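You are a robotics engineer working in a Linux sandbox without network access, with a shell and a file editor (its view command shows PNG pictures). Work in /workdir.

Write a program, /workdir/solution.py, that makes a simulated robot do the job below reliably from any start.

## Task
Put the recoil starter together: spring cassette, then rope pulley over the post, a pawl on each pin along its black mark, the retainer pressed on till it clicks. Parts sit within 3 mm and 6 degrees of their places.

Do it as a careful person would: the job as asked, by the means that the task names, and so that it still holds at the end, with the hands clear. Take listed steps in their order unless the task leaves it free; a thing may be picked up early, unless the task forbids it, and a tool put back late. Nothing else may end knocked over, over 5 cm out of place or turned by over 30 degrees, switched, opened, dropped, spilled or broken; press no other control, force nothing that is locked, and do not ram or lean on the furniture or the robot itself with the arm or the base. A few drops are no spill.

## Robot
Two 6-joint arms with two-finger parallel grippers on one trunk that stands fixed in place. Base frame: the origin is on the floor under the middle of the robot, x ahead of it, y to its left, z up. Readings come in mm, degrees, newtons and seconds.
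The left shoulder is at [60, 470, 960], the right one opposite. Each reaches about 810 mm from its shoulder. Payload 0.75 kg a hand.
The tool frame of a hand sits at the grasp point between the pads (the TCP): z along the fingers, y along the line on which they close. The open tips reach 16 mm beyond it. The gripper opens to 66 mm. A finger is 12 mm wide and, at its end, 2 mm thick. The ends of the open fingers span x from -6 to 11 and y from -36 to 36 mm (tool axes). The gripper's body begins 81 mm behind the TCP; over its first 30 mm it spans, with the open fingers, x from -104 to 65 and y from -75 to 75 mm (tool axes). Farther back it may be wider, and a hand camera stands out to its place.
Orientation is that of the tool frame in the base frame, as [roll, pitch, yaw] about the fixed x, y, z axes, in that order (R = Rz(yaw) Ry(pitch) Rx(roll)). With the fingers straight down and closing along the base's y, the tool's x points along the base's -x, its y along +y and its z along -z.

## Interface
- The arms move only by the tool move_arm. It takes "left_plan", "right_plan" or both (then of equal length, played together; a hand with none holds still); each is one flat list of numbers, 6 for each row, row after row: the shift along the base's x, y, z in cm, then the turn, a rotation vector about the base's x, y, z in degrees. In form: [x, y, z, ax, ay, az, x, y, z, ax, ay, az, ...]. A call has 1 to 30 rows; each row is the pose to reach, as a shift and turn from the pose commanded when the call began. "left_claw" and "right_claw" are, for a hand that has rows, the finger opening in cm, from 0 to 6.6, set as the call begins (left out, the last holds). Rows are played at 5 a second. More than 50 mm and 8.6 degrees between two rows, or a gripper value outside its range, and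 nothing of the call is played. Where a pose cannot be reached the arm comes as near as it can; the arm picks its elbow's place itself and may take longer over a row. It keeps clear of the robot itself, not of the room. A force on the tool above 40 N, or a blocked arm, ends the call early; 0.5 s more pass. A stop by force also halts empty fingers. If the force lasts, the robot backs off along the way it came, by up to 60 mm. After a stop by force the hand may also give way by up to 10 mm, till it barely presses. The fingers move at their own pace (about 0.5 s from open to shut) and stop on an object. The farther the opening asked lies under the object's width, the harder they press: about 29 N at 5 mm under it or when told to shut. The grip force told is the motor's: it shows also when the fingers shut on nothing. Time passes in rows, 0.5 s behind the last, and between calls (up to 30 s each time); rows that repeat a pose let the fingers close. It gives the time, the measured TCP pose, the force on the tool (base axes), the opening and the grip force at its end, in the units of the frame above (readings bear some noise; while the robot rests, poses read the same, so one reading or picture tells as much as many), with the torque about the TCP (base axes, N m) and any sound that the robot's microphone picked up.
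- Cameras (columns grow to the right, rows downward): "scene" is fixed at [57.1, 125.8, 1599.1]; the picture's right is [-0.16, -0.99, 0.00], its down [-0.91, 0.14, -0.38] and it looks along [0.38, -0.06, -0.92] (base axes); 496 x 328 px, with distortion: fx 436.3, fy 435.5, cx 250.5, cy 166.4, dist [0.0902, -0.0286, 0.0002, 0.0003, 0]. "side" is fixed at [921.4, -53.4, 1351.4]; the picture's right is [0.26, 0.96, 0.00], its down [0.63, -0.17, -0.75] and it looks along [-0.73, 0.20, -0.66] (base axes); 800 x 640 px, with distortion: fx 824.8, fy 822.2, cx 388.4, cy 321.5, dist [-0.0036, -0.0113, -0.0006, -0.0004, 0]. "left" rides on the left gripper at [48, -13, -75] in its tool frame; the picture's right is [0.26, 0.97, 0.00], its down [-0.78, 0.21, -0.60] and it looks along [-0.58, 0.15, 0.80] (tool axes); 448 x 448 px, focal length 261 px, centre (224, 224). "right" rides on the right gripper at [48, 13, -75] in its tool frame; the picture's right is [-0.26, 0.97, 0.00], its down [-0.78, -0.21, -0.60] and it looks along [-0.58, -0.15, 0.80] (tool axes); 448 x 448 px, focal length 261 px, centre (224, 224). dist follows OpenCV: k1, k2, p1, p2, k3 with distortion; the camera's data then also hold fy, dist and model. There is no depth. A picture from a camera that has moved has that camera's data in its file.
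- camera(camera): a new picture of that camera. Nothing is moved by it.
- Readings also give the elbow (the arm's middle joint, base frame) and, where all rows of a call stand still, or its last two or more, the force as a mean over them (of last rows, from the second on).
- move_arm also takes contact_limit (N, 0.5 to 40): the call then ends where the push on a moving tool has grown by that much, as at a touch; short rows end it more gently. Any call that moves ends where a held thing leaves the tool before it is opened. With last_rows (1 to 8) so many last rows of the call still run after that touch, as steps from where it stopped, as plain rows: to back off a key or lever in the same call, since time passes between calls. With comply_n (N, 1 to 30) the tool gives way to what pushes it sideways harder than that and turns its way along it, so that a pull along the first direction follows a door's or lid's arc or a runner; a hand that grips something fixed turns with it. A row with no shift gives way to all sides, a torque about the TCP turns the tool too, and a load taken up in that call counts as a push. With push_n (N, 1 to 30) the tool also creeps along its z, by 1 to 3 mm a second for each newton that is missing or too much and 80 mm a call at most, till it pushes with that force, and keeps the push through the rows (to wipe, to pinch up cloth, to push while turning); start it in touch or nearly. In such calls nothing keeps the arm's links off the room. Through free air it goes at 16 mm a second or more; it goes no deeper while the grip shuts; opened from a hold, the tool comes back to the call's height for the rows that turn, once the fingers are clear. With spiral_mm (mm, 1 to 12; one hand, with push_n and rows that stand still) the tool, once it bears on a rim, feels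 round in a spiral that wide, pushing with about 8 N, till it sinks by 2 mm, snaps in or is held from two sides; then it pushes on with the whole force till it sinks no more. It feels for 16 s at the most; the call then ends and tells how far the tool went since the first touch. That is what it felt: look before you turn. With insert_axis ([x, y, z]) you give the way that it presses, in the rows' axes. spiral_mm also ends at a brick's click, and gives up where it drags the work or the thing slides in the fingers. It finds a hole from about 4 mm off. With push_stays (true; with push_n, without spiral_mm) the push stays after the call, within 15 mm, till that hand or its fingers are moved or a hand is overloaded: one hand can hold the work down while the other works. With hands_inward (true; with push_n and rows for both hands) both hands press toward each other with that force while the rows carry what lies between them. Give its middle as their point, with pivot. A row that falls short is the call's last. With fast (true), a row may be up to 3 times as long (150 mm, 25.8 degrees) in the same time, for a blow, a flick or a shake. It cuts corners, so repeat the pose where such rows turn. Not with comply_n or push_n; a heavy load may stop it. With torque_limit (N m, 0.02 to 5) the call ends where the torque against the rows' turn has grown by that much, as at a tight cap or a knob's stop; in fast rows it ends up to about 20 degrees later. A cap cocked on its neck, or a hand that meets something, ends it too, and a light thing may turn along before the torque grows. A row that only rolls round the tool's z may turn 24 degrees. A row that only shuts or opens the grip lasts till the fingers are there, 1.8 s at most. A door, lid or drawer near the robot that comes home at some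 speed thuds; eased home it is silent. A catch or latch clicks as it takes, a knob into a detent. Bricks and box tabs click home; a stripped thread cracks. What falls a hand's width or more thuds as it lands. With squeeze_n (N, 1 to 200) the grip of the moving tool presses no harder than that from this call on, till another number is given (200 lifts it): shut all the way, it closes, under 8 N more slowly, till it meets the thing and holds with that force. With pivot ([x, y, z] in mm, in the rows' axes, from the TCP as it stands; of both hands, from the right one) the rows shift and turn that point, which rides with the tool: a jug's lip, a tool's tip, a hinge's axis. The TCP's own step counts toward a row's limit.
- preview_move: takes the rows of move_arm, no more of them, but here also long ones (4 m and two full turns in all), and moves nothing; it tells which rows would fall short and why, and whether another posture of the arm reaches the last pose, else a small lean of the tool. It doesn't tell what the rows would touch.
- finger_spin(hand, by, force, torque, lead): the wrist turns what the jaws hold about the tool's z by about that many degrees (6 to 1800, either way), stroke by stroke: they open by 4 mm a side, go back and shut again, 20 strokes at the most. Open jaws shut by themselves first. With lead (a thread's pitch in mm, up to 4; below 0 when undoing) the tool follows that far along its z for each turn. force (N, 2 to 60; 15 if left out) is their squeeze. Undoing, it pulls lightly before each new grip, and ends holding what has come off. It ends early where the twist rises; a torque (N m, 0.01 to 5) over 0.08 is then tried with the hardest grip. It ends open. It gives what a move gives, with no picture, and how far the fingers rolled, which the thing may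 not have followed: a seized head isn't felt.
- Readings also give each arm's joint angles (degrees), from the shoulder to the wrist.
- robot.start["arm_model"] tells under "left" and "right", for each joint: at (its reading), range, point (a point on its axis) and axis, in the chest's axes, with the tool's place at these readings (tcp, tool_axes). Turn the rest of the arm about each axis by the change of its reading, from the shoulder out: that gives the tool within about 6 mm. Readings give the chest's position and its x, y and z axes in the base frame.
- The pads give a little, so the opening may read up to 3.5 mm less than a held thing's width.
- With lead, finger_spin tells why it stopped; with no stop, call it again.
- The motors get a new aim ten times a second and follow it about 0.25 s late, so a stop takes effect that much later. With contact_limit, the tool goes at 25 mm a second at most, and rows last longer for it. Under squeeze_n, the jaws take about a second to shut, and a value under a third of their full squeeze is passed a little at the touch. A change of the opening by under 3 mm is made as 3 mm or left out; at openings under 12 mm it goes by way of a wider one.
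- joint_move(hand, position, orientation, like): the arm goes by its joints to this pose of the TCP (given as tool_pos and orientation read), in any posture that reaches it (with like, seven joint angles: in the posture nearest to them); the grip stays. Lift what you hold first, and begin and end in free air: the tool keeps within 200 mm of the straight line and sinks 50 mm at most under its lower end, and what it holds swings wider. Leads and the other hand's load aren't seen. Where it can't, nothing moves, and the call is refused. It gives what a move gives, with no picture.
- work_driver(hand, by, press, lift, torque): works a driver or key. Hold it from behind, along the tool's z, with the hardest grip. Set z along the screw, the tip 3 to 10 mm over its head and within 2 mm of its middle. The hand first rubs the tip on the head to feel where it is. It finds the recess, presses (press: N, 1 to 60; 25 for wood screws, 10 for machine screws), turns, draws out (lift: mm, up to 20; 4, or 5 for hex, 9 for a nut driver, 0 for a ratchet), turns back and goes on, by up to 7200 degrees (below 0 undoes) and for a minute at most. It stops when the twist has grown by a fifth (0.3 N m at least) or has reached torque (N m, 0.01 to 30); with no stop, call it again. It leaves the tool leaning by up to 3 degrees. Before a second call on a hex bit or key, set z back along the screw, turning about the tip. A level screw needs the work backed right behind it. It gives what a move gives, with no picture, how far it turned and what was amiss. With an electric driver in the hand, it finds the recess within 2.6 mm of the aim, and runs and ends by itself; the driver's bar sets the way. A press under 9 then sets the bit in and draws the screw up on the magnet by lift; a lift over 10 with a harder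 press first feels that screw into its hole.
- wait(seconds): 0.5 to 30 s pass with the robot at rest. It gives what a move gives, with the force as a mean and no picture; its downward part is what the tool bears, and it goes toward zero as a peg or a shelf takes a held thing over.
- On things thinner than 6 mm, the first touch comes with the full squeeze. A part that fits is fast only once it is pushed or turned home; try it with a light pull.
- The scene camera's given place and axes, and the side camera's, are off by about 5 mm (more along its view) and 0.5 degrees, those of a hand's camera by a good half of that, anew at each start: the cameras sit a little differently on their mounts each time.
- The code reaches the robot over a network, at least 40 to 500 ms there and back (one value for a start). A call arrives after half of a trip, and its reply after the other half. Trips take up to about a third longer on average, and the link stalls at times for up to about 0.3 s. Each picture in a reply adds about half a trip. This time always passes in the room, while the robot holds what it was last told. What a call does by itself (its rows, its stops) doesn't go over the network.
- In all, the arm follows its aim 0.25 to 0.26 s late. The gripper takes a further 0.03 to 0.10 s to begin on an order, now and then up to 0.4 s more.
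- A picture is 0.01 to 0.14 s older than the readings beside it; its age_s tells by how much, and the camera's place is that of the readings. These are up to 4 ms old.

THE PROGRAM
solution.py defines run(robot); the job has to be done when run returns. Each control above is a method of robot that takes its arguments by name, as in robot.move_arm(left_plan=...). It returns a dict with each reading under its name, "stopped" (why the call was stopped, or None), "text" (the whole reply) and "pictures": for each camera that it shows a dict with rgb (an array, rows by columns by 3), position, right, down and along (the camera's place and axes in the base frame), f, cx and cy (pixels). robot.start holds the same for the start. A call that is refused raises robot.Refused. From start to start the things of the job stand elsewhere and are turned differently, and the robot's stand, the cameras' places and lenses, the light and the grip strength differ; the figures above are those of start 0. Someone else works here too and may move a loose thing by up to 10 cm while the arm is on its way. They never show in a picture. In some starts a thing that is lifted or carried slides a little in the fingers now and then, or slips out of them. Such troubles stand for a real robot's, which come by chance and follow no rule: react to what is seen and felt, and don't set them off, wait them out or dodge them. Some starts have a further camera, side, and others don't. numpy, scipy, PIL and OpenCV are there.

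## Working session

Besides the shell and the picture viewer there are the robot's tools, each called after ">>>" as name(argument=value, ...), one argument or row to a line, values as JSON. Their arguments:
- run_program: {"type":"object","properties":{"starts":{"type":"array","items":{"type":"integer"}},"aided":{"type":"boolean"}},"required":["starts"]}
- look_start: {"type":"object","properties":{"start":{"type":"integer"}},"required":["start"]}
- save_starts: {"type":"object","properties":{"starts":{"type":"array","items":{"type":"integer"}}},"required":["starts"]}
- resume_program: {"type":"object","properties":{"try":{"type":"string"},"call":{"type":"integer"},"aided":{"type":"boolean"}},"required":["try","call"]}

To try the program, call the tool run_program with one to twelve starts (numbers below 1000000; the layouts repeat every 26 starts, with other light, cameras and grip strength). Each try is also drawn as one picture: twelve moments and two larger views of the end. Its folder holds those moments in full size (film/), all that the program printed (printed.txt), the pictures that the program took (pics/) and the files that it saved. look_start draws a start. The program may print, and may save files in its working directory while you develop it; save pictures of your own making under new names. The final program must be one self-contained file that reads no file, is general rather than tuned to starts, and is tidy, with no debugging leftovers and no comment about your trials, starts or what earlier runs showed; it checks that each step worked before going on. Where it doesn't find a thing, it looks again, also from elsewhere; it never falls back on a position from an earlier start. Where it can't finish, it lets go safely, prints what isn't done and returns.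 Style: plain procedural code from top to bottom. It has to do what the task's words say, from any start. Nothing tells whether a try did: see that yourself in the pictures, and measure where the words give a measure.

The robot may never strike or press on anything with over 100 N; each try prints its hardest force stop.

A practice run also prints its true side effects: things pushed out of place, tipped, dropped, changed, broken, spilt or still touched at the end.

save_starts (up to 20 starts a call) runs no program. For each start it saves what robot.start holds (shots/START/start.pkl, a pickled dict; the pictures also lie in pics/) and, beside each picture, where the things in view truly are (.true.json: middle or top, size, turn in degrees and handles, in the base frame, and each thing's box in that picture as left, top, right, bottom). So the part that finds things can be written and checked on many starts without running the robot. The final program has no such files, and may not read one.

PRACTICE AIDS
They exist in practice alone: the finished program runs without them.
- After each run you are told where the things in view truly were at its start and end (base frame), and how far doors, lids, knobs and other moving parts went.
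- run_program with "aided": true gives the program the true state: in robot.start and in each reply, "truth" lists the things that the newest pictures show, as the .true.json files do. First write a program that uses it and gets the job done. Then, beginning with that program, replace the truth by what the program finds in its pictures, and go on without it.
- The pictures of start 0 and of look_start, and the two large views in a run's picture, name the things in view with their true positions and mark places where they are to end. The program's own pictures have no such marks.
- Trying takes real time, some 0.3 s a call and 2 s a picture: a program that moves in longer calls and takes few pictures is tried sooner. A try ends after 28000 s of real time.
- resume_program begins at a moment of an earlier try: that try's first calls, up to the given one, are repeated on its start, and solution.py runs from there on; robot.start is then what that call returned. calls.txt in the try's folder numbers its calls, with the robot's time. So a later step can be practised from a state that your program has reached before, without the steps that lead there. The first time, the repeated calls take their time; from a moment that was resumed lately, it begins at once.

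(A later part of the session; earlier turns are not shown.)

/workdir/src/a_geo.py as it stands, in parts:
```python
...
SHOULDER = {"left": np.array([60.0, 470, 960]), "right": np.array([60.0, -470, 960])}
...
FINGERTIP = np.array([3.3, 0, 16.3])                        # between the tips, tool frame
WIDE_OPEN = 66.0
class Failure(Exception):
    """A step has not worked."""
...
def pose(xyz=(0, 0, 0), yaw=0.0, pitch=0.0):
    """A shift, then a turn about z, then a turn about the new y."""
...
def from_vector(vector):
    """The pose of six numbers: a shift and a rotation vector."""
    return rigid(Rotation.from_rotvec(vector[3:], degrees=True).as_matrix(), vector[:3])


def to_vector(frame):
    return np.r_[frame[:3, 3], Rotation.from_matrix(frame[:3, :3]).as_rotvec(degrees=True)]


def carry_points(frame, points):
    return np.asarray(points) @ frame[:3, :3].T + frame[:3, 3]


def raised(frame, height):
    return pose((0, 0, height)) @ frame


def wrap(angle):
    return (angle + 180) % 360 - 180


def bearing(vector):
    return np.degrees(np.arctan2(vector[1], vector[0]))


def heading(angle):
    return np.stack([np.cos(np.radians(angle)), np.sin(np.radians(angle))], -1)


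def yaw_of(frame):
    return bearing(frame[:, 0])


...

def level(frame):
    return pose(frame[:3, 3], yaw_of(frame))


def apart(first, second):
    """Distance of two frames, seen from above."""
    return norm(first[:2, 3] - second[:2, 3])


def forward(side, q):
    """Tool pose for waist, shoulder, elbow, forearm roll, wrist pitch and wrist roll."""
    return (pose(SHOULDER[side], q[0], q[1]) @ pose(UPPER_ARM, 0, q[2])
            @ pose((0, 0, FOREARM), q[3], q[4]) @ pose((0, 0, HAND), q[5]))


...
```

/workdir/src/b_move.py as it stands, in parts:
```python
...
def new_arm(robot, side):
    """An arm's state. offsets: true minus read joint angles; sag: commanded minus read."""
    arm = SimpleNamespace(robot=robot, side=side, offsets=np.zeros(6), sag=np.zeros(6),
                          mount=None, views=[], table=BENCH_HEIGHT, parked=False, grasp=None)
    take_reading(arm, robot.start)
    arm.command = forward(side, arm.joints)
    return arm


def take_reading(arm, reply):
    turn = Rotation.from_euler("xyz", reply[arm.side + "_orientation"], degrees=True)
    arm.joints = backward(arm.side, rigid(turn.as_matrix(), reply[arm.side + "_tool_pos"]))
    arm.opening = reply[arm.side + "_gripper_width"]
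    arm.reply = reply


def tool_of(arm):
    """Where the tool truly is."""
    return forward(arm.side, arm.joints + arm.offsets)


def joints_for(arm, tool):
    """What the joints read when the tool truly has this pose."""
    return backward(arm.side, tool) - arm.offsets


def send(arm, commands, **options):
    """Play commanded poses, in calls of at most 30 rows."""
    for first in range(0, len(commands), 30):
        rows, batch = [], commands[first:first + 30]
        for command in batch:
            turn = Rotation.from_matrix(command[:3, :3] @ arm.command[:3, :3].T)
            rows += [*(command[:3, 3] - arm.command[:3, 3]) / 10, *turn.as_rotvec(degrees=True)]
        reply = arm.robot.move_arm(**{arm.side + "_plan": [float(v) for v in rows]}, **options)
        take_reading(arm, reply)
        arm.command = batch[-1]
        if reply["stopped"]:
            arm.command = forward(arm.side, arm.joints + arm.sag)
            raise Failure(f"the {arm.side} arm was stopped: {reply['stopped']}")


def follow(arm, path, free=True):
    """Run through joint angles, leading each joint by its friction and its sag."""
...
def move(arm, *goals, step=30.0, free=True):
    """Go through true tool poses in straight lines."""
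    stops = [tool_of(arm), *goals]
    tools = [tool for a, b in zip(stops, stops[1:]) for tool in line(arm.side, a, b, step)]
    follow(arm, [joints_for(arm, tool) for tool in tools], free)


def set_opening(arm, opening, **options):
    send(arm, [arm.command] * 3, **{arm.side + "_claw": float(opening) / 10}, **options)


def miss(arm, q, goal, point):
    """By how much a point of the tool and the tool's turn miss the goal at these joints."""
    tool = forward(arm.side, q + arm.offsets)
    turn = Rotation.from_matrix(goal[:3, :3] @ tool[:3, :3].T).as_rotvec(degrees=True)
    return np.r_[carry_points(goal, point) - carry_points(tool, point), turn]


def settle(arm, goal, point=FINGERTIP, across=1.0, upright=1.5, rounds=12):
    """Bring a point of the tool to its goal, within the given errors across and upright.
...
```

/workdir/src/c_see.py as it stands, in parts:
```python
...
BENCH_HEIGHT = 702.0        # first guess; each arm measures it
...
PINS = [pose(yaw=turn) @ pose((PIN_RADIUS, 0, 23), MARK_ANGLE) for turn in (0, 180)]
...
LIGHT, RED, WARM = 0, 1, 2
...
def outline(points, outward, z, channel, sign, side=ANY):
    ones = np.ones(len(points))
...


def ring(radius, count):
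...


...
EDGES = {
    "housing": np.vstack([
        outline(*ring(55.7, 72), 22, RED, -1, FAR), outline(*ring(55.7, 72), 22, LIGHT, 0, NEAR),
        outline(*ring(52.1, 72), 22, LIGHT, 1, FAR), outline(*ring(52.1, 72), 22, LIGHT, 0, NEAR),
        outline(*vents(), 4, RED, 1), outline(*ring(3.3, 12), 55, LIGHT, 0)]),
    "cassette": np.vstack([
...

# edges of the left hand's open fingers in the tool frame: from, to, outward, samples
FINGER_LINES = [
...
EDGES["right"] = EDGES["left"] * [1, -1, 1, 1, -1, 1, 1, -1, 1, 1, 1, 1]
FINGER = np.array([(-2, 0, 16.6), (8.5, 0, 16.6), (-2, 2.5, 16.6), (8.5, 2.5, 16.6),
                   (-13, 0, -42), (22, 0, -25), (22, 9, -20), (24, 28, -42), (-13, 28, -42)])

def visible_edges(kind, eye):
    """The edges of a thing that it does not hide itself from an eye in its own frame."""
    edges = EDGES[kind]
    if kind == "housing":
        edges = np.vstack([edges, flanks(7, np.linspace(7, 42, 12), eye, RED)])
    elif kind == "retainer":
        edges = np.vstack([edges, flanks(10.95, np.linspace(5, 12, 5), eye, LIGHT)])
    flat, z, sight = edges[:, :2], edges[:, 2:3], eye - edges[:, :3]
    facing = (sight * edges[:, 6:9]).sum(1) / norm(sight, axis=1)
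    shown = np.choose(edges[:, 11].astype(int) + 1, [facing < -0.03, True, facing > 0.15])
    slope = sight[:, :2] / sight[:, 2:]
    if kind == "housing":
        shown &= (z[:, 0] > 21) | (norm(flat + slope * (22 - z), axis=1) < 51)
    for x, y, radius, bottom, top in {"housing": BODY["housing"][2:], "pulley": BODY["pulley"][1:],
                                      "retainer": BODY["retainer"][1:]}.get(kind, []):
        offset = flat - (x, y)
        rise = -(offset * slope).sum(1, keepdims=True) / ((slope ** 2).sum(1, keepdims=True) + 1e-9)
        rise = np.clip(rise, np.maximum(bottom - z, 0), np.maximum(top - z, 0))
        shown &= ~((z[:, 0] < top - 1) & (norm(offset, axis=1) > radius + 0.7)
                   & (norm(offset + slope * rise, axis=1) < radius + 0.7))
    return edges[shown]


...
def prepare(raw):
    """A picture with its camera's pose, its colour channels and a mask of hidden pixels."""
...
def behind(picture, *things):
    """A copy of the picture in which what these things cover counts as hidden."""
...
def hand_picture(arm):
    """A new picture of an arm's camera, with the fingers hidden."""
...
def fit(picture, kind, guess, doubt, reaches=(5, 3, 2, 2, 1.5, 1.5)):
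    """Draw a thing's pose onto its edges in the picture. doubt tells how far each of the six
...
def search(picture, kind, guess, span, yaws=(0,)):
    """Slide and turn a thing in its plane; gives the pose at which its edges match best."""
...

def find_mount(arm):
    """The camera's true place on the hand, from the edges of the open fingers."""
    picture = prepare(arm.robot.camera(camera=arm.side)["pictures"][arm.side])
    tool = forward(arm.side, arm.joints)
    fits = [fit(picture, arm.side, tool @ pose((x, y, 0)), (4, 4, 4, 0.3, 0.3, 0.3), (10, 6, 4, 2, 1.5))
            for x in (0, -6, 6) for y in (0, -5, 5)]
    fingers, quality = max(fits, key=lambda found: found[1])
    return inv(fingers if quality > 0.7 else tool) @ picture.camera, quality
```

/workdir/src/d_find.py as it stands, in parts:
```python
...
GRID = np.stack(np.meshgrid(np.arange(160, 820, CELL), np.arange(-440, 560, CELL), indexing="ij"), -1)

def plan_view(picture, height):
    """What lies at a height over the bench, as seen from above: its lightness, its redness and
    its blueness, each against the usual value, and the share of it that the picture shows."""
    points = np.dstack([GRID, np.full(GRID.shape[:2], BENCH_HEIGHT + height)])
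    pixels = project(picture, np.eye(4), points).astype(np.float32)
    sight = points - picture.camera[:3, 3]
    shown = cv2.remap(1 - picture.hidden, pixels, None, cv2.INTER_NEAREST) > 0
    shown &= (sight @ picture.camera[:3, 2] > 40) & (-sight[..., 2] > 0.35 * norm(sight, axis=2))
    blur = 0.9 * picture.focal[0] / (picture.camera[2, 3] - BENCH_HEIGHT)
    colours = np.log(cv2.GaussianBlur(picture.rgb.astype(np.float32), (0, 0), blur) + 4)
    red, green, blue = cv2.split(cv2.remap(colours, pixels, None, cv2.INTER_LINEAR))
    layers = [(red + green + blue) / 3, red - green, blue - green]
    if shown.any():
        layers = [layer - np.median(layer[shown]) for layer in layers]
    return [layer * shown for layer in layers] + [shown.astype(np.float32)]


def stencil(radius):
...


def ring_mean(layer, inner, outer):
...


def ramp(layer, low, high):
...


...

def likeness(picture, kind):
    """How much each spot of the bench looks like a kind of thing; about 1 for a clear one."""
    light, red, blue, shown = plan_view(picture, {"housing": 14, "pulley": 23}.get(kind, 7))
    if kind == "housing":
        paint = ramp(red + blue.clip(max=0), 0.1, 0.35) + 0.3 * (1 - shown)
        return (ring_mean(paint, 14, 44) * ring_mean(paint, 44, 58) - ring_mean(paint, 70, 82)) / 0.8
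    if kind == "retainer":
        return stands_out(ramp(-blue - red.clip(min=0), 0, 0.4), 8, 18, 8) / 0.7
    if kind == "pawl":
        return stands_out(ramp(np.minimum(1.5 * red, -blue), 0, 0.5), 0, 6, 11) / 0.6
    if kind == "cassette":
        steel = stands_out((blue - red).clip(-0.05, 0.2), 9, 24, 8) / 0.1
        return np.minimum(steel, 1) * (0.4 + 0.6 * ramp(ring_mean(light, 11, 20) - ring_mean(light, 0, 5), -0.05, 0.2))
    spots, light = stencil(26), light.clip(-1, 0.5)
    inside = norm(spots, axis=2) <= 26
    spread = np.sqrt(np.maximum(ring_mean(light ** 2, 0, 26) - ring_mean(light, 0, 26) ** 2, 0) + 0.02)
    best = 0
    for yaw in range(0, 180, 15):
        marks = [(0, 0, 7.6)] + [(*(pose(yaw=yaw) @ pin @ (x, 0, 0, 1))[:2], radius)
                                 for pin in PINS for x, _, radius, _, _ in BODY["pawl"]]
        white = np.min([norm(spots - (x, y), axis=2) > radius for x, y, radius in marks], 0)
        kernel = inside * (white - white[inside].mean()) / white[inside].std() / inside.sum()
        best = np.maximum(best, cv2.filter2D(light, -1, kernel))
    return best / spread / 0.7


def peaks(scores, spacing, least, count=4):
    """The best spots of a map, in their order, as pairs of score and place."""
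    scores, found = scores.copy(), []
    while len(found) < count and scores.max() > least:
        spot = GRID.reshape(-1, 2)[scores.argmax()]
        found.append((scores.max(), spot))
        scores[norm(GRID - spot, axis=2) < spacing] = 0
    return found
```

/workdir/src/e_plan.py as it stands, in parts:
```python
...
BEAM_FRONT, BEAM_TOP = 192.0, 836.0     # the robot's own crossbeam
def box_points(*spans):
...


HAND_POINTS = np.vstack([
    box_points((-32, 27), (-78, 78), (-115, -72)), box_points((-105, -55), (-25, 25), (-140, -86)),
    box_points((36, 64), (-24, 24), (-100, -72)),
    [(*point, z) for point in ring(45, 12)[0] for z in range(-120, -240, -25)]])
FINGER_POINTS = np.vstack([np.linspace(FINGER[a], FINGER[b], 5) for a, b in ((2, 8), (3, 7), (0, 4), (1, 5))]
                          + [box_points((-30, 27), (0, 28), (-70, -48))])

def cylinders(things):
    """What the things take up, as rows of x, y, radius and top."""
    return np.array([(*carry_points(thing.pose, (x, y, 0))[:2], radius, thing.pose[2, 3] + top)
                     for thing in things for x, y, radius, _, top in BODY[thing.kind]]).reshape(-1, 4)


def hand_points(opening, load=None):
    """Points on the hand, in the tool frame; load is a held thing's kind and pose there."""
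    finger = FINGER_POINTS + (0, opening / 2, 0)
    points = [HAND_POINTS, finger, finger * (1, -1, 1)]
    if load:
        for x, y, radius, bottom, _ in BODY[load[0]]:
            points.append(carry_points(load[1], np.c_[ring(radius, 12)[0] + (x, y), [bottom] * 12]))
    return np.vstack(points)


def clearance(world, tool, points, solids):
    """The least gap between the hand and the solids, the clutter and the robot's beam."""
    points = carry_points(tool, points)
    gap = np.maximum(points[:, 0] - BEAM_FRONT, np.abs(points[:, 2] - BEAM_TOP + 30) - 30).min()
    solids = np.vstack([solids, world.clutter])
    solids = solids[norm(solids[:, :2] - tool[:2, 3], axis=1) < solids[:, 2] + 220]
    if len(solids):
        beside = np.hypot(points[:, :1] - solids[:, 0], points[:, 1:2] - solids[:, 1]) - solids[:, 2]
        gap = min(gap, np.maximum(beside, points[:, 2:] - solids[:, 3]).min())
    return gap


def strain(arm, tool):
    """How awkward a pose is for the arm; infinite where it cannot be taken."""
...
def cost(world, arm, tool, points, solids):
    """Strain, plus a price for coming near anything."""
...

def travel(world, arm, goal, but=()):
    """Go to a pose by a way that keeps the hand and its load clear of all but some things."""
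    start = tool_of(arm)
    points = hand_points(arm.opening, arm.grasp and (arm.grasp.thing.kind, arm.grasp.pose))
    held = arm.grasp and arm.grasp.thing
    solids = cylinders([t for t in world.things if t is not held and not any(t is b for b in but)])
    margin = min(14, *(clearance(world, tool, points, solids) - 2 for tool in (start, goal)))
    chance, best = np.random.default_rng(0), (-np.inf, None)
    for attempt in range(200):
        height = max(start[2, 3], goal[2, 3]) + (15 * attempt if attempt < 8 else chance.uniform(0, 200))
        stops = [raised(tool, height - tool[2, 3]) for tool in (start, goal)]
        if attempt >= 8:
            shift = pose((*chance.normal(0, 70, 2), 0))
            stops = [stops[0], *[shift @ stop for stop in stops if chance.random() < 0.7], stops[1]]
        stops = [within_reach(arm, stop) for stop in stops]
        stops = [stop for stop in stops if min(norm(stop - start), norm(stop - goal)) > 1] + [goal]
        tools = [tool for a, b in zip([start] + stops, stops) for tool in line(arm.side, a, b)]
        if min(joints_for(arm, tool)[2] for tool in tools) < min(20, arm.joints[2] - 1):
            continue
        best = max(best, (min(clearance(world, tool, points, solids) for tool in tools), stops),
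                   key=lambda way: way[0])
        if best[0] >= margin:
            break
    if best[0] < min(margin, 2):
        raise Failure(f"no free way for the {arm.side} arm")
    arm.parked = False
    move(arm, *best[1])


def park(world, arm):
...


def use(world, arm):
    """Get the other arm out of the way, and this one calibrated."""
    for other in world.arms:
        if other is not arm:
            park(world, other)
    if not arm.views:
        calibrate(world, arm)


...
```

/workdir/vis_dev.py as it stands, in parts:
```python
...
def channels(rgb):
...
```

```bash
cd /workdir/src && python - <<'EOF'
s=open('a_geo.py').read()
s=s.replace('''def level(frame):
    return pose(frame[:3, 3], yaw_of(frame))
''','''def level(frame, height=0.0):
    """The frame set upright, turned about the point of its axis at this height."""
    return pose(carry_points(frame, (0, 0, height)) - (0, 0, height), yaw_of(frame))
''')
open('a_geo.py','w').write(s)

s=open('b_move.py').read()
s=s.replace('''                          mount=None, views=[], table=BENCH_HEIGHT, parked=False, grasp=None)
    take_reading(arm, robot.start)
    arm.command = forward(side, arm.joints)
''','''                          calibrated=False, bench=BENCH_HEIGHT, parked=False, grasp=None)
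    take_reading(arm, robot.start)
    arm.command = forward(side, arm.joints)
    arm.mount = arm.given_mount = inv(arm.command) @ prepare(robot.start["pictures"][side]).camera
''')
s=s.replace('''        if reply["stopped"]:
            arm.command = forward(arm.side, arm.joints + arm.sag)
''','''        if reply["stopped"]:
            arm.command = forward(arm.side, arm.joints)
''')
open('b_move.py','w').write(s)

s=open('c_see.py').read()
a=s.index('FINGER = np.array'); b=s.index('def visible_edges')
s=s[:a]+'''FINGER = np.array([(-1.9, 0, 16.4), (8.4, 0, 16.4), (8.4, 2, 16.4), (-23, 5.6, -50), (29, 11, -50),
                   (18, 30, -50), (-23, 30, -50)])


'''+s[b:]
s=s.replace('''# edges of the left hand's open''','''EDGES["coils"] = np.vstack([EDGES["cassette"], *[
    outline(*ring(11.35 + 1.991 * coil - 0.43 * sign, 16 + coil), 10.2, LIGHT, sign)
    for coil in range(8) for sign in (1, -1)]])

# edges of the left hand's open''')
a=s.index('def find_mount')
s=s[:a]+'''def best_fit(fits):
    return max(fits, key=lambda found: found[1])


def close_fit(picture, kind, guess, doubt):
    """Fit a thing near a good guess. The cassette's outline is faint, so its coils decide."""
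    found, quality = fit(picture, kind, guess, doubt)
    if kind != "cassette":
        return found, quality
    return best_fit([(found, quality)] + [fit(picture, "coils", found @ pose((x, y, 0)), doubt, (1.5, 1.2, 1, 1))
                                          for x, y in product((0, -0.9, 0.9), repeat=2)])


def wide_fit(picture, kind, guess, span, doubt, yaws=(0,)):
    """Search for a thing round a rough guess, then fit it."""
    return close_fit(picture, kind, search(picture, kind, guess, span, yaws), doubt)


def find_mount(arm, pictures):
    """The camera's true place on the hand, from the edges of the open fingers. These are dark
    and stay put, so they stand out in the lightest pixels of several pictures."""
    lightest = SimpleNamespace(**vars(pictures[0]))
    lightest.camera, lightest.hidden = arm.given_mount, 0 * lightest.hidden
    lightest.channels = [np.max([picture.channels[LIGHT] for picture in pictures], 0)]
    fingers, quality = best_fit([fit(lightest, arm.side, pose(shift), (4, 4, 4, 0.3, 0.3, 0.3), (10, 6, 4, 2, 1.5))
                                 for shift in product((0, -5, 5), repeat=3)])
    note('mount', quality, to_vector(fingers))
    return inv(fingers) @ arm.given_mount, quality
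'''
open('c_see.py','w').write(s)

s=open('d_find.py').read()
s=s.replace('''def plan_view(picture, height):''','''def within(spot, radius):
    return norm(GRID - spot, axis=2) < radius


def plan_view(picture, height):''')
s=s.replace('''def likeness(picture, kind):''','''def red_paint(view):
    return ramp(view[1] + view[2].clip(max=0), 0.1, 0.35)


def black_paint(view):
    return ramp(-view[0], 0.1, 0.5) * (1 - red_paint(view))


def likeness(picture, kind):''')
s=s.replace('''    light, red, blue, shown = plan_view(picture, {"housing": 14, "pulley": 23}.get(kind, 7))''','''    light, red, blue, shown = view = plan_view(picture, {"housing": 14, "pulley": 23}.get(kind, 7))''')
s=s.replace("paint = ramp(red + blue.clip(max=0), 0.1, 0.35) + 0.3","paint = red_paint(view) + 0.3")
s=s.replace('''def peaks(''','''def clutter_likeness(picture):
    """Evidence for and against the bottle, the funnel and a carton at each spot."""
    foot, middle, shoulder, cap = (plan_view(picture, height) for height in (6, 72, 135, 194))
    disc = (norm(stencil(30), axis=2) <= 30).astype(np.uint8)

    def solid(view):
        return cv2.morphologyEx(red_paint(view), cv2.MORPH_CLOSE, disc)

    def brown(view):
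        return ramp(view[1] - view[2], 0, 0.25) * (1 - red_paint(view))

    def vote(colour, view, radius):
        return ring_mean((2 * colour(view) - 1) * view[3], 0, radius)

    return {"bottle": (sum(vote(solid, view, 34) for view in (foot, middle, shoulder)) + vote(black_paint, cap, 16)) / 4,
            "funnel": vote(red_paint, foot, 44) - 2 * ring_mean(solid(foot), 52, 62),
            "carton": (vote(brown, foot, 52) + vote(brown, middle, 52)) / 2}


def handle_yaw(picture, spot):
    """The housing's yaw, from the black starter handle at its side."""
    view = plan_view(picture, 18)
    black = black_paint(view) * ramp(-view[0], 0.3, 1)
    outward = norm(GRID - spot, axis=2)
    near = (outward > 66) & (outward < 90)
    ways = (GRID - spot)[near] / outward[near, None]
    return max(range(0, 360, 5), key=lambda yaw: black[near][ways @ heading(yaw + 90) > 0.93].sum())


def peaks(''')
s=s.replace("scores[norm(GRID - spot, axis=2) < spacing] = 0","scores[within(spot, spacing)] = 0")
open('d_find.py','w').write(s)

s=open('e_plan.py').read()
s=s[:s.index('def use(world')].rstrip()+'\n\n\n'
s=s.replace("((2, 8), (3, 7), (0, 4), (1, 5))]","((0, 3), (0, 6), (1, 4), (2, 5))]")
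s=s.replace("box_points((-30, 27), (0, 28), (-70, -48))","box_points((-30, 27), (0, 30), (-70, -50))")
s=s.replace('''    gap = np.maximum(points[:, 0] - BEAM_FRONT, np.abs(points[:, 2] - BEAM_TOP + 30) - 30).min()
''','''    gap = min(np.maximum(points[:, 0] - BEAM_FRONT, np.abs(points[:, 2] - BEAM_TOP + 30) - 30).min(),
              points[:len(HAND_POINTS), 2].min() - BENCH_HEIGHT)
''')
s=s.replace('''"""The least gap between the hand and the solids, the clutter and the robot's beam."""''','''"""The least gap between the hand and the solids, the clutter, the bench and the robot's beam."""''')
s=s.replace('''                     for thing in things for x''','''                     for thing in things if thing.pose is not None
                     for x''')
s=s.replace('''def travel(world, arm, goal, but=()):
    """Go to a pose by a way that keeps the hand and its load clear of all but some things."""''','''def travel(world, arm, goal):
    """Go to a pose by a way that keeps the hand and its load clear of everything."""''')
s=s.replace('''    held = arm.grasp and arm.grasp.thing
    solids = cylinders([t for t in world.things if t is not held and not any(t is b for b in but)])
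''','''    solids = cylinders(others(world, arm.grasp and arm.grasp.thing))
''')
s=s.replace('''def hand_points(''','''def others(world, thing):
    return [other for other in world.things if other is not thing]


def hand_points(''')
open('e_plan.py','w').write(s)
EOF
cat > f_look.py <<'EOF'
# ------------------------------------------------------------------ keeping track of things

ON_BENCH = (10, 10, 1.5, 0.7, 0.7, 10)
ALL_YAWS = {"housing": range(-6, 9, 3), "pulley": range(-90, 90, 9), "pawl": range(-180, 180, 12)}
NEAR_YAWS = {"housing": range(-6, 9, 3), "pulley": range(-12, 13, 6), "pawl": range(-18, 19, 6)}
RADIUS = {"housing": 66, "cassette": 28, "pulley": 39, "pawl": 15, "retainer": 21}
CLUTTER = {"bottle": [(42, 194)], "funnel": [(50, 25), (34, 55), (14, 102)], "carton": [(72, 74)]}
SEEN = 0.55                 # share of a thing's edges that a picture has to confirm


def new_world(robot):
    """Each thing has a pose, if known. A seated part also has its base and its place on that."""
    things = [SimpleNamespace(kind=kind, pose=None, base=None, place=None, measured=False)
              for kind in ("housing", "cassette", "pulley", "pawl", "pawl", "retainer")]
    return SimpleNamespace(robot=robot, arms=[new_arm(robot, side) for side in SHOULDER], things=things,
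                           housing=things[0], pulley=things[2], clutter=np.zeros((0, 4)), misses=[])


def loose(world, kind):
    return [thing for thing in world.things if thing.kind == kind and thing.base is None]


def seated(world):
    return [thing for thing in world.things if thing.base is not None]


def place_housing(world, frame):
    """Note the housing's pose, and with it those of the parts on it."""
    world.housing.pose, world.housing.measured = frame, True
    for thing in seated(world):
        thing.pose = thing.base.pose @ thing.place


def distance(arm, spot):
    return norm(spot[:2] - SHOULDER[arm.side][:2])


def handiest_arm(world, spot):
    return min(world.arms, key=lambda arm: distance(arm, spot) - 90 * arm.calibrated)


def use(world, arm):
    """Get the other arm out of the way, and this one calibrated."""
    if not arm.calibrated:
        calibrate(world, arm)
    for other in world.arms:
        if other is not arm:
            park(world, other)


def sweep(world):
    """Pictures of the hands' cameras from high over the bench."""
    pictures = []
    for arm in world.arms:
        out = np.sign(SHOULDER[arm.side][1])
        for x, y, yaw in ((300, 330, -40), (330, 150, -30), (440, 150, -30), (440, 150, -110)):
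            travel(world, arm, pose((x, out * y, 960), out * yaw, 190))
            pictures.append(hand_picture(arm))
        park(world, arm)
    return pictures


def survey(world, thorough=False):
    """Find the housing, the clutter and the loose parts from afar, with the arms out of the way."""
    for arm in world.arms:
        park(world, arm)
    fixed = [prepare(world.robot.camera(camera=name)["pictures"][name])
             for name in ("scene", "side") if name in world.robot.start["pictures"]]
    pictures = fixed + (sweep(world) if thorough else [])
    housing = world.housing
    sightings = [(picture, spot) for picture in pictures
                 for _, spot in peaks(likeness(picture, "housing"), 100, 0.8, 1)]
    if not sightings:
        if thorough:
            raise Failure("the housing is not to be seen")
        return survey(world, True)
    picture, spot = sightings[0]
    if not (housing.measured and norm(spot - housing.pose[:2, 3]) < 28):
        place_housing(world, pose((*spot, BENCH_HEIGHT), handle_yaw(picture, spot)))
        housing.measured = False
    for picture, spot in sightings:
        if norm(housing.pose[:2, 3] - spot) < 45:
            picture.camera = pose((*housing.pose[:2, 3] - spot, 0)) @ picture.camera

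    free = within(housing.pose[:2, 3], 430) & ~within(housing.pose[:2, 3], 72)
    votes = [clutter_likeness(behind(picture, ("housing", housing.pose))) for picture in fixed]
    world.clutter, apart_from = np.zeros((0, 4)), ~within(housing.pose[:2, 3], 95)
    for name, shape in CLUTTER.items():
        for _, spot in peaks(sum(vote[name] for vote in votes) * apart_from, 100, 0.15, 2 if name == "carton" else 1):
            world.clutter = np.vstack([world.clutter, [(*spot, r, BENCH_HEIGHT + top) for r, top in shape]])
            apart_from &= ~within(spot, 100)
            free &= ~within(spot, 45)
            note(' clutter', name, spot, _)

    for kind in ("pulley", "retainer", "cassette", "pawl"):
        scores = np.max([likeness(picture, kind) * (0.75 if k else 1) for k, picture in enumerate(pictures)], 0)
        for missed, spot in world.misses:
            scores[within(spot, 22)] *= 0.6 if missed == kind else 1
        for thing in loose(world, kind):
            found = peaks(scores * free, 25, 0.1, 1)
            note(' survey', kind, found)
            thing.pose, thing.measured = pose((*found[0][1], BENCH_HEIGHT)) if found else None, False
            if found:
                free &= ~within(found[0][1], RADIUS[kind] + 5)


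def viewpoint(world, arm, spot, turn=0, back=55, height=85):
    """An easy pose from which the arm's camera sees a spot. turn is counted from the
    direction in which the arm reaches out to the spot."""
    yaw = bearing(spot - SHOULDER[arm.side][:2]) + turn
    points, solids, options = hand_points(WIDE_OPEN), cylinders(world.things), []
    for aside, tilt, farther in product(range(-150, 180, 30), range(-30, 40, 10), (0, 40, 80, 130, 190)):
        place = spot - (back + farther) * heading(yaw + aside)
        tool = pose((*place, arm.bench + height + 0.45 * farther), yaw + aside, 180 - tilt)
        _, down, depth = carry_points(inv(tool @ arm.mount), (*spot, arm.bench))
        price = strain(arm, tool) / 3 + (aside / 45) ** 2 + farther / 40 + 12 * (down / depth - 0.1) ** 2
        if price < np.inf and -0.5 < down / depth < 0.6:
            options.append((price, tool))
    for _, tool in sorted(options, key=lambda option: option[0]):
        if clearance(world, tool, points, solids) > 14:
            return tool
    raise Failure(f"the {arm.side} camera cannot get a view of {np.round(spot)}")


def look_at(world, arm, spot, *view):
    travel(world, arm, viewpoint(world, arm, spot, *view))
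    if arm.opening < WIDE_OPEN - 1:
        set_opening(arm, WIDE_OPEN)
    return hand_picture(arm)


def sight_housing(world, picture, doubt, anywhere=False):
    """The housing's pose in a picture, or None. It is sought where it was, then farther off."""
    known = world.housing.pose
    guesses = [known]
    if anywhere:
        scores = likeness(picture, "housing") * within(known[:2, 3], 170)
        guesses += [pose((*spot, known[2, 3] + rise), yaw_of(known))
                    for _, spot in peaks(scores, 60, 0.3, 2) for rise in (0, -9, 9)]
    best = None, 0
    for guess in guesses:
        parts = [(thing.kind, guess @ inv(known) @ thing.pose) for thing in seated(world)]
        found = wide_fit(behind(picture, *parts), "housing", guess, 14, doubt, NEAR_YAWS["housing"])
        best = best_fit([best, found])
        if best[1] > 0.8:
            break
    note('  housing q', best[1], to_vector(inv(known) @ best[0]) if best[1] else '')
    return best[0] if best[1] > SEEN else None


def solve_arm(arm, mount, views):
    """Fit the arm's joint offsets, its camera's mount and the housing's pose to its views,
    each of them joint angles and the housing's pose in the camera. Gives that pose and the misfit."""
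    spread = np.array([0.2, 0.4, 0.4, 3, 3, 3, 0.5, 0.5, 0.7, 0.3, 0.3, 0.3])
    first = level(forward(arm.side, views[0][0]) @ mount @ views[0][1])

    def errors(x):
        camera, housing, result = mount @ from_vector(x[6:12]), first @ pose(x[12:15], x[15]), []
        for q, seen in views:
            error = to_vector(inv(housing) @ forward(arm.side, q + x[:6]) @ camera @ seen)
            error[5] = (error[5] + 7.5) % 15 - 7.5
            result += [*error / (0.3, 0.3, 0.4, 0.15, 0.15, 0.15) * 190 / norm(seen[:3, 3])]
        return np.r_[result, x[:12] / spread]

    solution = least_squares(errors, np.zeros(16))
    housing = first @ pose(solution.x[12:15], solution.x[15])
    arm.offsets, arm.mount, arm.bench = solution.x[:6], mount @ from_vector(solution.x[6:12]), housing[2, 3]
    return housing, np.abs(solution.fun[:-12]).max()


def calibrate(world, arm):
    """Learn how the hand truly stands, from views of the housing from several sides."""
    for other in world.arms:
        if other is not arm:
            park(world, other)
    pictures, views = [], []
    for view in [(0, 85, 130), (65, 60, 100), (-65, 60, 100), (0, 45, 90)] * 3:
        picture = look_at(world, arm, world.housing.pose[:2, 3], *view)
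        keep('cal', arm, picture)
        pictures.append(picture)
        seen = sight_housing(world, picture, (20, 20, 20, 4, 4, 10), anywhere=True)
        if seen is None:
            survey(world)
            continue
        mount, quality = find_mount(arm, pictures[-4:])
        mount = mount if quality > 0.6 else arm.given_mount
        views.append((arm.joints, inv(picture.camera) @ seen))
        housing, misfit = solve_arm(arm, mount, views)
        if misfit > 4:
            views = views[-1:]
            housing, misfit = solve_arm(arm, mount, views)
        place_housing(world, housing)
        note('view', len(views), arm.offsets, housing[:3, 3], yaw_of(housing), 'misfit', misfit)
        if len(views) >= 4 and quality > 0.6:
            arm.calibrated = True
            return
    raise Failure(f"the {arm.side} camera has not seen the housing well enough")


def sight_loose(world, arm, picture, kind, near):
    """The loose part of a kind that a picture shows nearest to a spot, or None."""
    scores = likeness(picture, kind) * within(near, 140)
    for thing in world.things:
        if thing.pose is not None and (thing is world.housing or thing.measured and thing.kind != kind):
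            scores[within(thing.pose[:2, 3], RADIUS[thing.kind])] = 0
    spots = [spot for _, spot in peaks(scores, 22, 0.45, 3)]
    for spot in sorted(spots, key=lambda spot: norm(spot - near)) + [near]:
        found, quality = wide_fit(picture, kind, pose((*spot, arm.bench)), 12, ON_BENCH, ALL_YAWS.get(kind, (0,)))
        note('  sight', kind, spot, quality, found[:3, 3], yaw_of(found))
        if quality > SEEN:
            thing = min(loose(world, kind), key=lambda t: 100 if t.pose is None else apart(t.pose, found))
            thing.pose, thing.measured = level(found), True
            return thing
    return None


def find(world, kind):
    """A loose part of this kind, with its pose measured from near by."""
    for attempt in range(5):
        known = [thing for thing in loose(world, kind) if thing.pose is not None]
        if known:
            thing = min(known, key=lambda t: apart(t.pose, world.housing.pose) - 1000 * t.measured)
            if thing.measured:
                return thing
            spot = thing.pose[:2, 3]
            arm = handiest_arm(world, spot)
            use(world, arm)
            for turn in (0, 60, -60)[:2 + (attempt > 0)]:
                picture = look_at(world, arm, spot, turn)
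                keep('see_' + kind, arm, picture)
                thing = sight_loose(world, arm, picture, kind, spot)
                if thing:
                    return thing
            world.misses.append((kind, spot))
        survey(world, thorough=attempt % 2 == 1)
    raise Failure(f"the {kind} is not to be found")


EOF
cat > g_job.py <<'EOF'
# ------------------------------------------------------------------ planning

# For each part: its seat's height in the housing, and how far over the seat its hole gets tight.
SEAT = {"cassette": 4.0, "pulley": 14.0, "pawl": 37.0, "retainer": 47.0}
ENTRY = {"cassette": 42.0, "pulley": 32.0, "pawl": 9.0, "retainer": 8.0}
HOVER = 64.0                # things are carried this high, over the housing's post


def grips(kind, to_seat=True):
    """Ways to hold a part: the tool's pose on it, the opening to come with, the width held.
    A pawl is seated lengthwise, for want of room; to be moved it may be held across."""
    x, z, opening, width = {"cassette": (0, 1.5, 66, 54.4), "pulley": (0, 14.5, 66, 52.0),
                            "pawl": (7.7, 1.5, 46, 25.6), "retainer": (0, 4.0, 42, 20.5)}[kind]
    holds = [(x, spin, opening, width) for spin in ((90, -90) if kind == "pawl" else range(0, 360, 15))]
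    if kind == "pawl" and not to_seat:
        holds += [(1.5, spin + skew, 34, 10.5) for spin in (0, 180) for skew in (0, -25, 25)]
    return [SimpleNamespace(pose=pose((x, 0, z + 5 * abs(np.sin(np.radians(tilt)))), spin, 180 - tilt) @ pose(-FINGERTIP),
                            opening=opening, width=width, tilt=tilt)
            for x, spin, opening, width in holds for tilt in range(-40, 55, 5)]


def seats(world, kind):
    """Where a part may go: its base, and its place on that."""
    if kind != "pawl":
        return [(world.housing, pose((0, 0, SEAT[kind]), yaw)) for yaw in range(0, 360, 15)]
    taken = [thing.place for thing in seated(world) if thing.kind == "pawl"]
    return [(world.pulley, pin) for pin in PINS if all(apart(pin, place) > 10 for place in taken)]


def seat_price(world, arm, frame, grip, solids):
    """The cost of holding a part at its seat; the camera judges best from straight above."""
    return cost(world, arm, frame @ grip.pose, HAND_POINTS, solids) + ((grip.tilt + 26) / 45) ** 2


def seat_options(world, arm, thing):
    """For each grip that will do, the easiest seat: price, grip, base and place."""
    solids, options, known = cylinders(others(world, thing)), [], {}
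    places = [(base, place, base.pose @ place) for base, place in seats(world, thing.kind)]
    sequel = [0] * len(places)
    if thing.kind == "pulley":
        sequel = [min(50, *(seat_price(world, other, frame @ PINS[0], grip, solids)
                            for other in world.arms for grip in grips("pawl")[::2])) for _, _, frame in places]
    for grip in grips(thing.kind):
        prices = []
        for (_, _, frame), extra in zip(places, sequel):
            key = tuple(np.round(frame @ grip.pose, 2).ravel())
            if key not in known:
                known[key] = seat_price(world, arm, frame, grip, solids)
            prices.append(known[key] + 2 * extra)
        if min(prices) < np.inf:
            options.append((min(prices) - 2 * min(sequel), grip, *places[np.argmin(prices)][:2]))
    return options


def pick_price(world, arm, thing, grip):
    solids = cylinders(others(world, thing))
    on_assembly = apart(thing.pose, world.housing.pose) < 25
    points = HAND_POINTS if on_assembly else hand_points(grip.opening)
    return cost(world, arm, thing.pose @ grip.pose, points, solids) + 0.7 * (not arm.calibrated)


def free_spots(world, thing):
    """Spots with room for a part, where the bench is known to be: between the things on it."""
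    corners = [other.pose[:2, 3] for other in world.things if other.pose is not None] + world.stands
    hull = cv2.convexHull(np.array(corners + list(world.clutter[:3, :2]), np.float32))
    solids = np.vstack([cylinders(others(world, thing)), world.clutter])
    return [spot for spot in GRID[::10, ::10].reshape(-1, 2)
            if cv2.pointPolygonTest(hull, tuple(map(float, spot)), True) > RADIUS[thing.kind] - 15
            and (norm(solids[:, :2] - spot, axis=1) - solids[:, 2]).min() > RADIUS[thing.kind] + 28]


def plan_relay(world, thing, endings):
    """The easiest way to set a part down where an arm can take it on to its seat."""
    solids, spots, best = cylinders(others(world, thing)), free_spots(world, thing), (np.inf,)
    for arm, (finisher, options) in product(world.arms, endings):
        picks = sorted(((pick_price(world, arm, thing, grip), grip) for grip in grips(thing.kind, False)),
                       key=lambda pick: pick[0])[:12]
        options = sorted(options, key=lambda option: option[0])[:12]
        if not options or picks[0][0] + options[0][0] > best[0]:
            continue
        spots.sort(key=lambda spot: max(distance(arm, spot) - 40, distance(finisher, spot), 480)
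                   + 0.1 * norm(spot - thing.pose[:2, 3]))
        for spot, yaw in product(spots[:12:2], range(0, 360, 20)):
            frame = pose((*spot, arm.bench), yaw)
            first, grip = min(((price + strain(arm, frame @ grip.pose), grip) for price, grip in picks),
                              key=lambda leg: leg[0])
            second, last = min(((option[0] + strain(finisher, frame @ option[1].pose), option[1])
                                for option in options), key=lambda leg: leg[0])
            price = first / 2 + min(second, 30 + distance(finisher, spot) / 20) + 0.7 * (not finisher.calibrated)
            if price < best[0] and all(clearance(world, frame @ hold.pose, hand_points(hold.opening), solids) > 10
                                       for hold in (grip, last)):
                best = price, arm, grip, None, frame
    return best


def plan(world, thing):
    """The next move of a part: arm, grip, base and place; without a base, a stop on the bench."""
    endings = [(arm, seat_options(world, arm, thing)) for arm in world.arms]
    moves = [(price + pick_price(world, arm, thing, grip), arm, grip, base, place)
             for arm, options in endings for price, grip, base, place in options]
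    best = min(moves, key=lambda option: option[0], default=(np.inf,))
    easiest = min([option[0] for _, options in endings for option in options], default=np.inf)
    if best[0] > easiest + 6:
        relay = plan_relay(world, thing, endings)
        note(' direct', best[0], 'relay', relay[0], 'easiest', easiest)
        best = relay if relay[0] + 3 < best[0] else best
    if best[0] == np.inf:
        raise Failure(f"no arm can bring the {thing.kind} to its seat")
    note('PLAN', thing.kind, best[0], best[1].side, 'tilt', best[2].tilt, 'w', best[2].width, 'relay' if best[3] is None else 'seat', best[4][:2, 3], joints_for(best[1], thing.pose @ best[2].pose))
    return best[1:]


# ------------------------------------------------------------------ handling a part

def held_pose(arm):
    return tool_of(arm) @ arm.grasp.pose


def holding(arm):
    return arm.grasp is not None and abs(arm.opening - arm.grasp.width) < 4


def rise(arm, height=HOVER):
    """Lift the fingertips, or the underside of what they hold, to a height over the bench."""
    tool = tool_of(arm)
    lowest = held_pose(arm)[2, 3] if arm.grasp else carry_points(tool, FINGERTIP)[2] - 2
    if arm.bench + height - lowest > 3:
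        move(arm, raised(tool, arm.bench + height - lowest), step=9)


def take(world, arm, thing, grip):
    """Come down on a part, looking on the way, grip it and lift it."""
    thing.measured = False
    set_opening(arm, grip.opening)
    travel(world, arm, raised(thing.pose @ grip.pose, max(35, arm.bench + HOVER - thing.pose[2, 3])))
    for height, span in ((22, 14), (0, 5)):
        picture = behind(hand_picture(arm), ("post", world.housing.pose))
        keep('over_' + thing.kind, arm, picture)
        found, quality = wide_fit(picture, thing.kind, thing.pose, span, ON_BENCH, NEAR_YAWS.get(thing.kind, (0,)))
        note('  over', quality, to_vector(inv(thing.pose) @ found))
        if quality < SEEN:
            raise Failure(f"the {thing.kind} is not where it was")
        thing.pose = level(found)
        goal = raised(thing.pose @ grip.pose, height)
        move(arm, raised(goal, 10), goal, step=8)
        settle(arm, goal, across=1.2, upright=2.5 if height else 1.0, rounds=6)
    note('  grip at', miss(arm, arm.joints, goal, FINGERTIP))
    in_hand = inv(tool_of(arm)) @ thing.pose
    in_hand[1, 3] = (inv(grip.pose))[1, 3]
    for _ in range(2):
        set_opening(arm, 0)
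    arm.grasp = SimpleNamespace(thing=thing, pose=in_hand, prior=in_hand, width=grip.width)
    if apart(thing.pose, world.housing.pose) > RADIUS["housing"]:
        thing.home = thing.pose
        world.stands.append(thing.pose[:2, 3])
    note('  width', arm.opening)
    if not holding(arm):
        raise Failure(f"the fingers have missed the {thing.kind}")
    rise(arm)
    sight_held(arm, hand_picture(arm))


def sight_held(arm, picture):
    """Measure how the part lies in the fingers; it may have slid."""
    grasp, tool = arm.grasp, tool_of(arm)
    kind = grasp.thing.kind
    if not holding(arm):
        raise Failure(f"the {kind} has slipped out of the fingers")
    found, quality = close_fit(picture, kind, tool @ grasp.prior, (1.5, 1.5, 0.7, 1, 1, 4))
    slid = best_fit([wide_fit(picture, kind, raised(tool @ grasp.prior, drop), 6, (5, 5, 4, 8, 8, 12),
                              NEAR_YAWS.get(kind, (0,))) for drop in (0, -4)])
    note('  held', quality, to_vector(inv(tool @ grasp.prior) @ found), 'loose', slid[1], to_vector(inv(tool @ grasp.prior) @ slid[0]))
    if slid[1] > quality + 0.12:
        found, quality = slid
        grasp.prior = inv(tool) @ found
    if quality < 0.4:
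        keep('heldbad_' + kind, arm, picture)
        raise Failure(f"the {kind} lies badly in the fingers")
    grasp.pose = inv(tool) @ found


def sight_assembly(world, arm, picture):
    """Measure the housing and, once it is on, the pulley, which turns freely."""
    housing = sight_housing(world, picture, (8, 8, 1, 0.5, 0.5, 5))
    if housing is None:
        world.housing.measured = False
        raise Failure("the housing is not where it was")
    place_housing(world, level(housing, 46))
    pulley = world.pulley
    if pulley.base is None:
        return
    pawls = [thing for thing in seated(world) if thing.kind == "pawl"]
    clear = behind(picture, ("post", world.housing.pose))
    found, quality = wide_fit(behind(clear, *[("pawl", pawl.pose) for pawl in pawls]), "pulley", pulley.pose,
                              1.2, (1, 1, 0.7, 0.5, 0.5, 8), (0,) if pawls else range(-12, 13, 3))
    found = level(found, 23)
    note('  pulley q', quality, to_vector(inv(pulley.pose) @ found))
    for pawl in pawls[:1]:
        guess = found @ pawl.place
        seen, clarity = wide_fit(clear, "pawl", guess, 3.6, (3, 3, 0.5, 0.5, 0.5, 6), range(-9, 10, 3))
        if clarity > SEEN:
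            turn = [bearing(carry_points(inv(found) @ frame, (3, 0, 0))) for frame in (seen, guess)]
            found = found @ pose(yaw=wrap(turn[0] - turn[1]))
            note('  by pawl', clarity, wrap(turn[0] - turn[1]))
    if quality > SEEN:
        pulley.place = inv(world.housing.pose) @ found
        place_housing(world, world.housing.pose)


def aim(world, arm, base, place):
    """From one picture of both the part and its seat: the tool pose at which it sits."""
    picture, kind = hand_picture(arm), arm.grasp.thing.kind
    keep('aim_' + kind, arm, picture)
    sight_held(arm, picture)
    sight_assembly(world, arm, behind(picture, (kind, held_pose(arm))))
    target = base.pose @ place
    if kind != "pawl":
        target = pose(target[:3, 3], yaw_of(held_pose(arm)))
    return target @ inv(arm.grasp.pose)


def lower(arm, goal, press=6.0):
    """Let the held part straight down until it stops. Gives the height left over the goal."""
    start, point = tool_of(arm), arm.grasp.pose[:3, 3]
    top = height = wanted = -miss(arm, arm.joints, goal, point)[2]
    while wanted > max(height - press, -press - 4):
        follow(arm, [joints_for(arm, raised(start, wanted - top - down)) for down in (1, 2, 3)], free=False)
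        wanted, height = wanted - 3, -miss(arm, arm.joints, goal, point)[2]
        note('    z', wanted, -miss(arm, arm.joints, goal, point)[:3], arm.reply[arm.side + '_force'])
    return height


def relax(arm):
    """Stop pressing, and stay."""
    send(arm, [forward(arm.side, arm.joints + arm.sag)] * 2)


def release(arm):
    """Open the fingers and lift them away."""
    relax(arm)
    thing, opening = arm.grasp.thing, min(WIDE_OPEN, arm.grasp.width + 16)
    thing.pose, thing.measured, arm.grasp = level(held_pose(arm)), False, None
    set_opening(arm, opening)
    rise(arm, max(HOVER, thing.pose[2, 3] - arm.bench + 30))


def put_down(world, arm, frame):
    """Set the held part on the bench."""
    goal = frame @ inv(arm.grasp.pose)
    travel(world, arm, raised(goal, HOVER))
    move(arm, raised(goal, 8), step=9)
    lower(arm, goal, press=4)
    release(arm)


def insert(world, arm, base, place):
    """Line the held part up over its post or pin and let it down; if it catches, try again."""
    kind = arm.grasp.thing.kind
    travel(world, arm, raised(base.pose @ place @ inv(arm.grasp.pose), ENTRY[kind] + 21))
    goal = aim(world, arm, base, place)
    move(arm, raised(goal, ENTRY[kind] + 13), step=6)
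    settle(arm, raised(goal, ENTRY[kind] + 13), arm.grasp.pose[:3, 3], across=1.2, upright=2)
    for along, across in ((0, 0), (0, 0), (0.9, 0), (-0.9, 0), (0, 0.9), (0, -0.9), (1.8, 0), (-1.8, 0)):
        shift = pose(pose(yaw=yaw_of(goal))[:3, :3] @ (along, across, ENTRY[kind] + 3.5))
        for _ in range(4):
            move(arm, shift @ goal, step=3)
            settle(arm, shift @ goal, arm.grasp.pose[:3, 3], across=0.4, upright=1.3)
            goal = aim(world, arm, base, place)
            error = miss(arm, arm.joints, shift @ goal, arm.grasp.pose[:3, 3])
            note('  lined', error)
            if norm(error[:2]) < 0.6 and norm(error[3:]) < 3:
                break
        height = lower(arm, goal)
        note('  LOWERED', kind, height)
        if height < (5 if kind == "retainer" else 2.5):
            return goal
        move(arm, raised(tool_of(arm), ENTRY[kind] + 3.5 - height), step=4, free=False)
        goal = aim(world, arm, base, place)
    raise Failure(f"the {kind} does not go on")


def turn_to_mark(world, arm, place):
    """Turn the held pawl on its pin until it lies along its mark."""
    relax(arm)
    for _ in range(4):
        error = miss(arm, arm.joints, aim(world, arm, world.pulley, place), arm.grasp.pose[:3, 3])[5]
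        note('  yaw error', error)
        if abs(error) < 1.5:
            return
        pin = pose(held_pose(arm)[:3, 3])
        move(arm, pin @ pose(yaw=error) @ inv(pin) @ tool_of(arm), step=3, free=False)


def press_home(arm, goal):
    """Press the held retainer down until it clicks."""
    for force in (18, 24, 30):
        send(arm, [arm.command] * 20, push_n=force, insert_axis=[0, 0, -1])
        heard = arm.reply["text"]
        note('  push', force, -miss(arm, arm.joints, goal, arm.grasp.pose[:3, 3]), heard[heard.find('heard'):][:60])
        if "snap" in heard or "click" in heard:
            return True
    return False


def check_seat(world, arm, thing, base, place):
    """Look at a part that has been let go. It counts as seated only if it lies at its place."""
    picture = hand_picture(arm)
    keep('after_' + thing.kind, arm, picture)
    sight_assembly(world, arm, behind(picture, (thing.kind, thing.pose)))
    target = base.pose @ place if thing.kind == "pawl" else pose((base.pose @ place)[:3, 3], yaw_of(thing.pose))
    found, quality = wide_fit(behind(picture, ("post", world.housing.pose)) if thing.kind == "pawl" else picture,
                              thing.kind, target, 4, (3, 3, 2, 1.5, 1.5, 8), NEAR_YAWS.get(thing.kind, (0,)))
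    error = to_vector(inv(target) @ found)
    note('  CHECK', thing.kind, quality, error)
    if quality < SEEN - 0.1:
        raise Failure(f"the {thing.kind} is not to be seen at its place")
    thing.pose, thing.measured = level(found), True
    if norm(error[:3]) > 2.7 or norm(error[3:5]) > 4 or thing.kind == "pawl" and abs(error[5]) > 3.5:
        raise Failure(f"the {thing.kind} does not lie at its place")
    thing.base, thing.place = base, inv(base.pose) @ thing.pose


# ------------------------------------------------------------------ the job

def recover(world):
    """After a mishap, put back what a hand still holds and lift the hands clear."""
    for arm in world.arms:
        if arm.parked:
            continue
        set_opening(arm, 0 if holding(arm) else min(WIDE_OPEN, arm.opening + 16))
        if holding(arm):
            rise(arm)
            put_down(world, arm, arm.grasp.thing.home)
        arm.grasp = None
        rise(arm)


def install(world, kind):
    """Bring a part of this kind to its seat."""
    if not world.housing.measured:
        survey(world)
        arm = handiest_arm(world, world.housing.pose[:2, 3])
        calibrate(world, arm)
        survey(world)
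    for _ in range(4):
        thing = find(world, kind)
        arm, grip, base, place = plan(world, thing)
        if not arm.calibrated:
            use(world, arm)
        use(world, arm)
        take(world, arm, thing, grip)
        if base is not None:
            break
        put_down(world, arm, place)
    else:
        raise Failure(f"the {kind} cannot be brought within reach")
    goal = insert(world, arm, base, place)
    if kind == "pawl":
        turn_to_mark(world, arm, place)
    if kind == "retainer" and not press_home(arm, goal):
        raise Failure("the retainer does not click")
    release(arm)
    check_seat(world, arm, thing, base, place)


def run(robot):
    world = new_world(robot)
    world.stands = []
    steps, tries = ["cassette", "pulley", "pawl", "pawl", "retainer"], 0
    mishap = None
    while steps and tries < 6:
        try:
            if mishap:
                recover(world)
            install(world, steps[0])
            steps, tries, mishap = steps[1:], 0, None
        except (Failure, robot.Refused) as trouble:
            print(f"{steps[0]}: {trouble}")
            tries, mishap = tries + 1, trouble
    if mishap:
        recover(world)
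    for arm in world.arms:
        park(world, arm)
    print("Not done: " + ", ".join(steps) if steps else "The starter is assembled.")
EOF
cat > z_dev.py <<'EOF'


import pickle, time, traceback
np.set_printoptions(precision=2, suppress=True, linewidth=200)
LOG, NOTES, T0 = [], [], time.time()
def note(*a):
    NOTES.append(' '.join(str(np.round(x, 2) if isinstance(x, (float, np.floating, np.ndarray)) else x) for x in a))
def keep(name, arm, picture):
    LOG.append((name, arm.side, SimpleNamespace(**{k: v for k, v in vars(picture).items() if k != 'channels'}), tool_of(arm), arm.opening))
    note(f'  [{len(LOG) - 1} {name} t={arm.reply["time"]}]')
_run, _print = run, print
def print(*a):
    note('PRINT', *a); _print(*a)
def run(robot):
    try:
        _run(robot)
    except Exception:
        note(traceback.format_exc()); raise
    finally:
        note('real', time.time() - T0, 'cpu', time.process_time())
        pickle.dump(LOG, open('log.pkl', 'wb')); open('notes.txt', 'w').write('\n'.join(NOTES) + '\n')
EOF
cat > build.sh <<'EOF'
#!/bin/bash
cd /workdir/src
if [ "$1" = final ]; then cat a_geo.py b_move.py c_see.py d_find.py e_plan.py f_look.py g_job.py | grep -vE '^\s*(note|keep)\(' > ../solution.py
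else cat a_geo.py b_move.py c_see.py d_find.py e_plan.py f_look.py g_job.py z_dev.py > ../solution.py; fi
python -m pyflakes ../solution.py 2>/dev/null; python -c "import ast;ast.parse(open('../solution.py').read())"; wc -l ../solution.py
EOF
chmod +x build.sh; printf '\n\n' >> c_see.py; printf '\n\n' >> d_find.py; ./build.sh
```

```text
1390 ../solution.py
```

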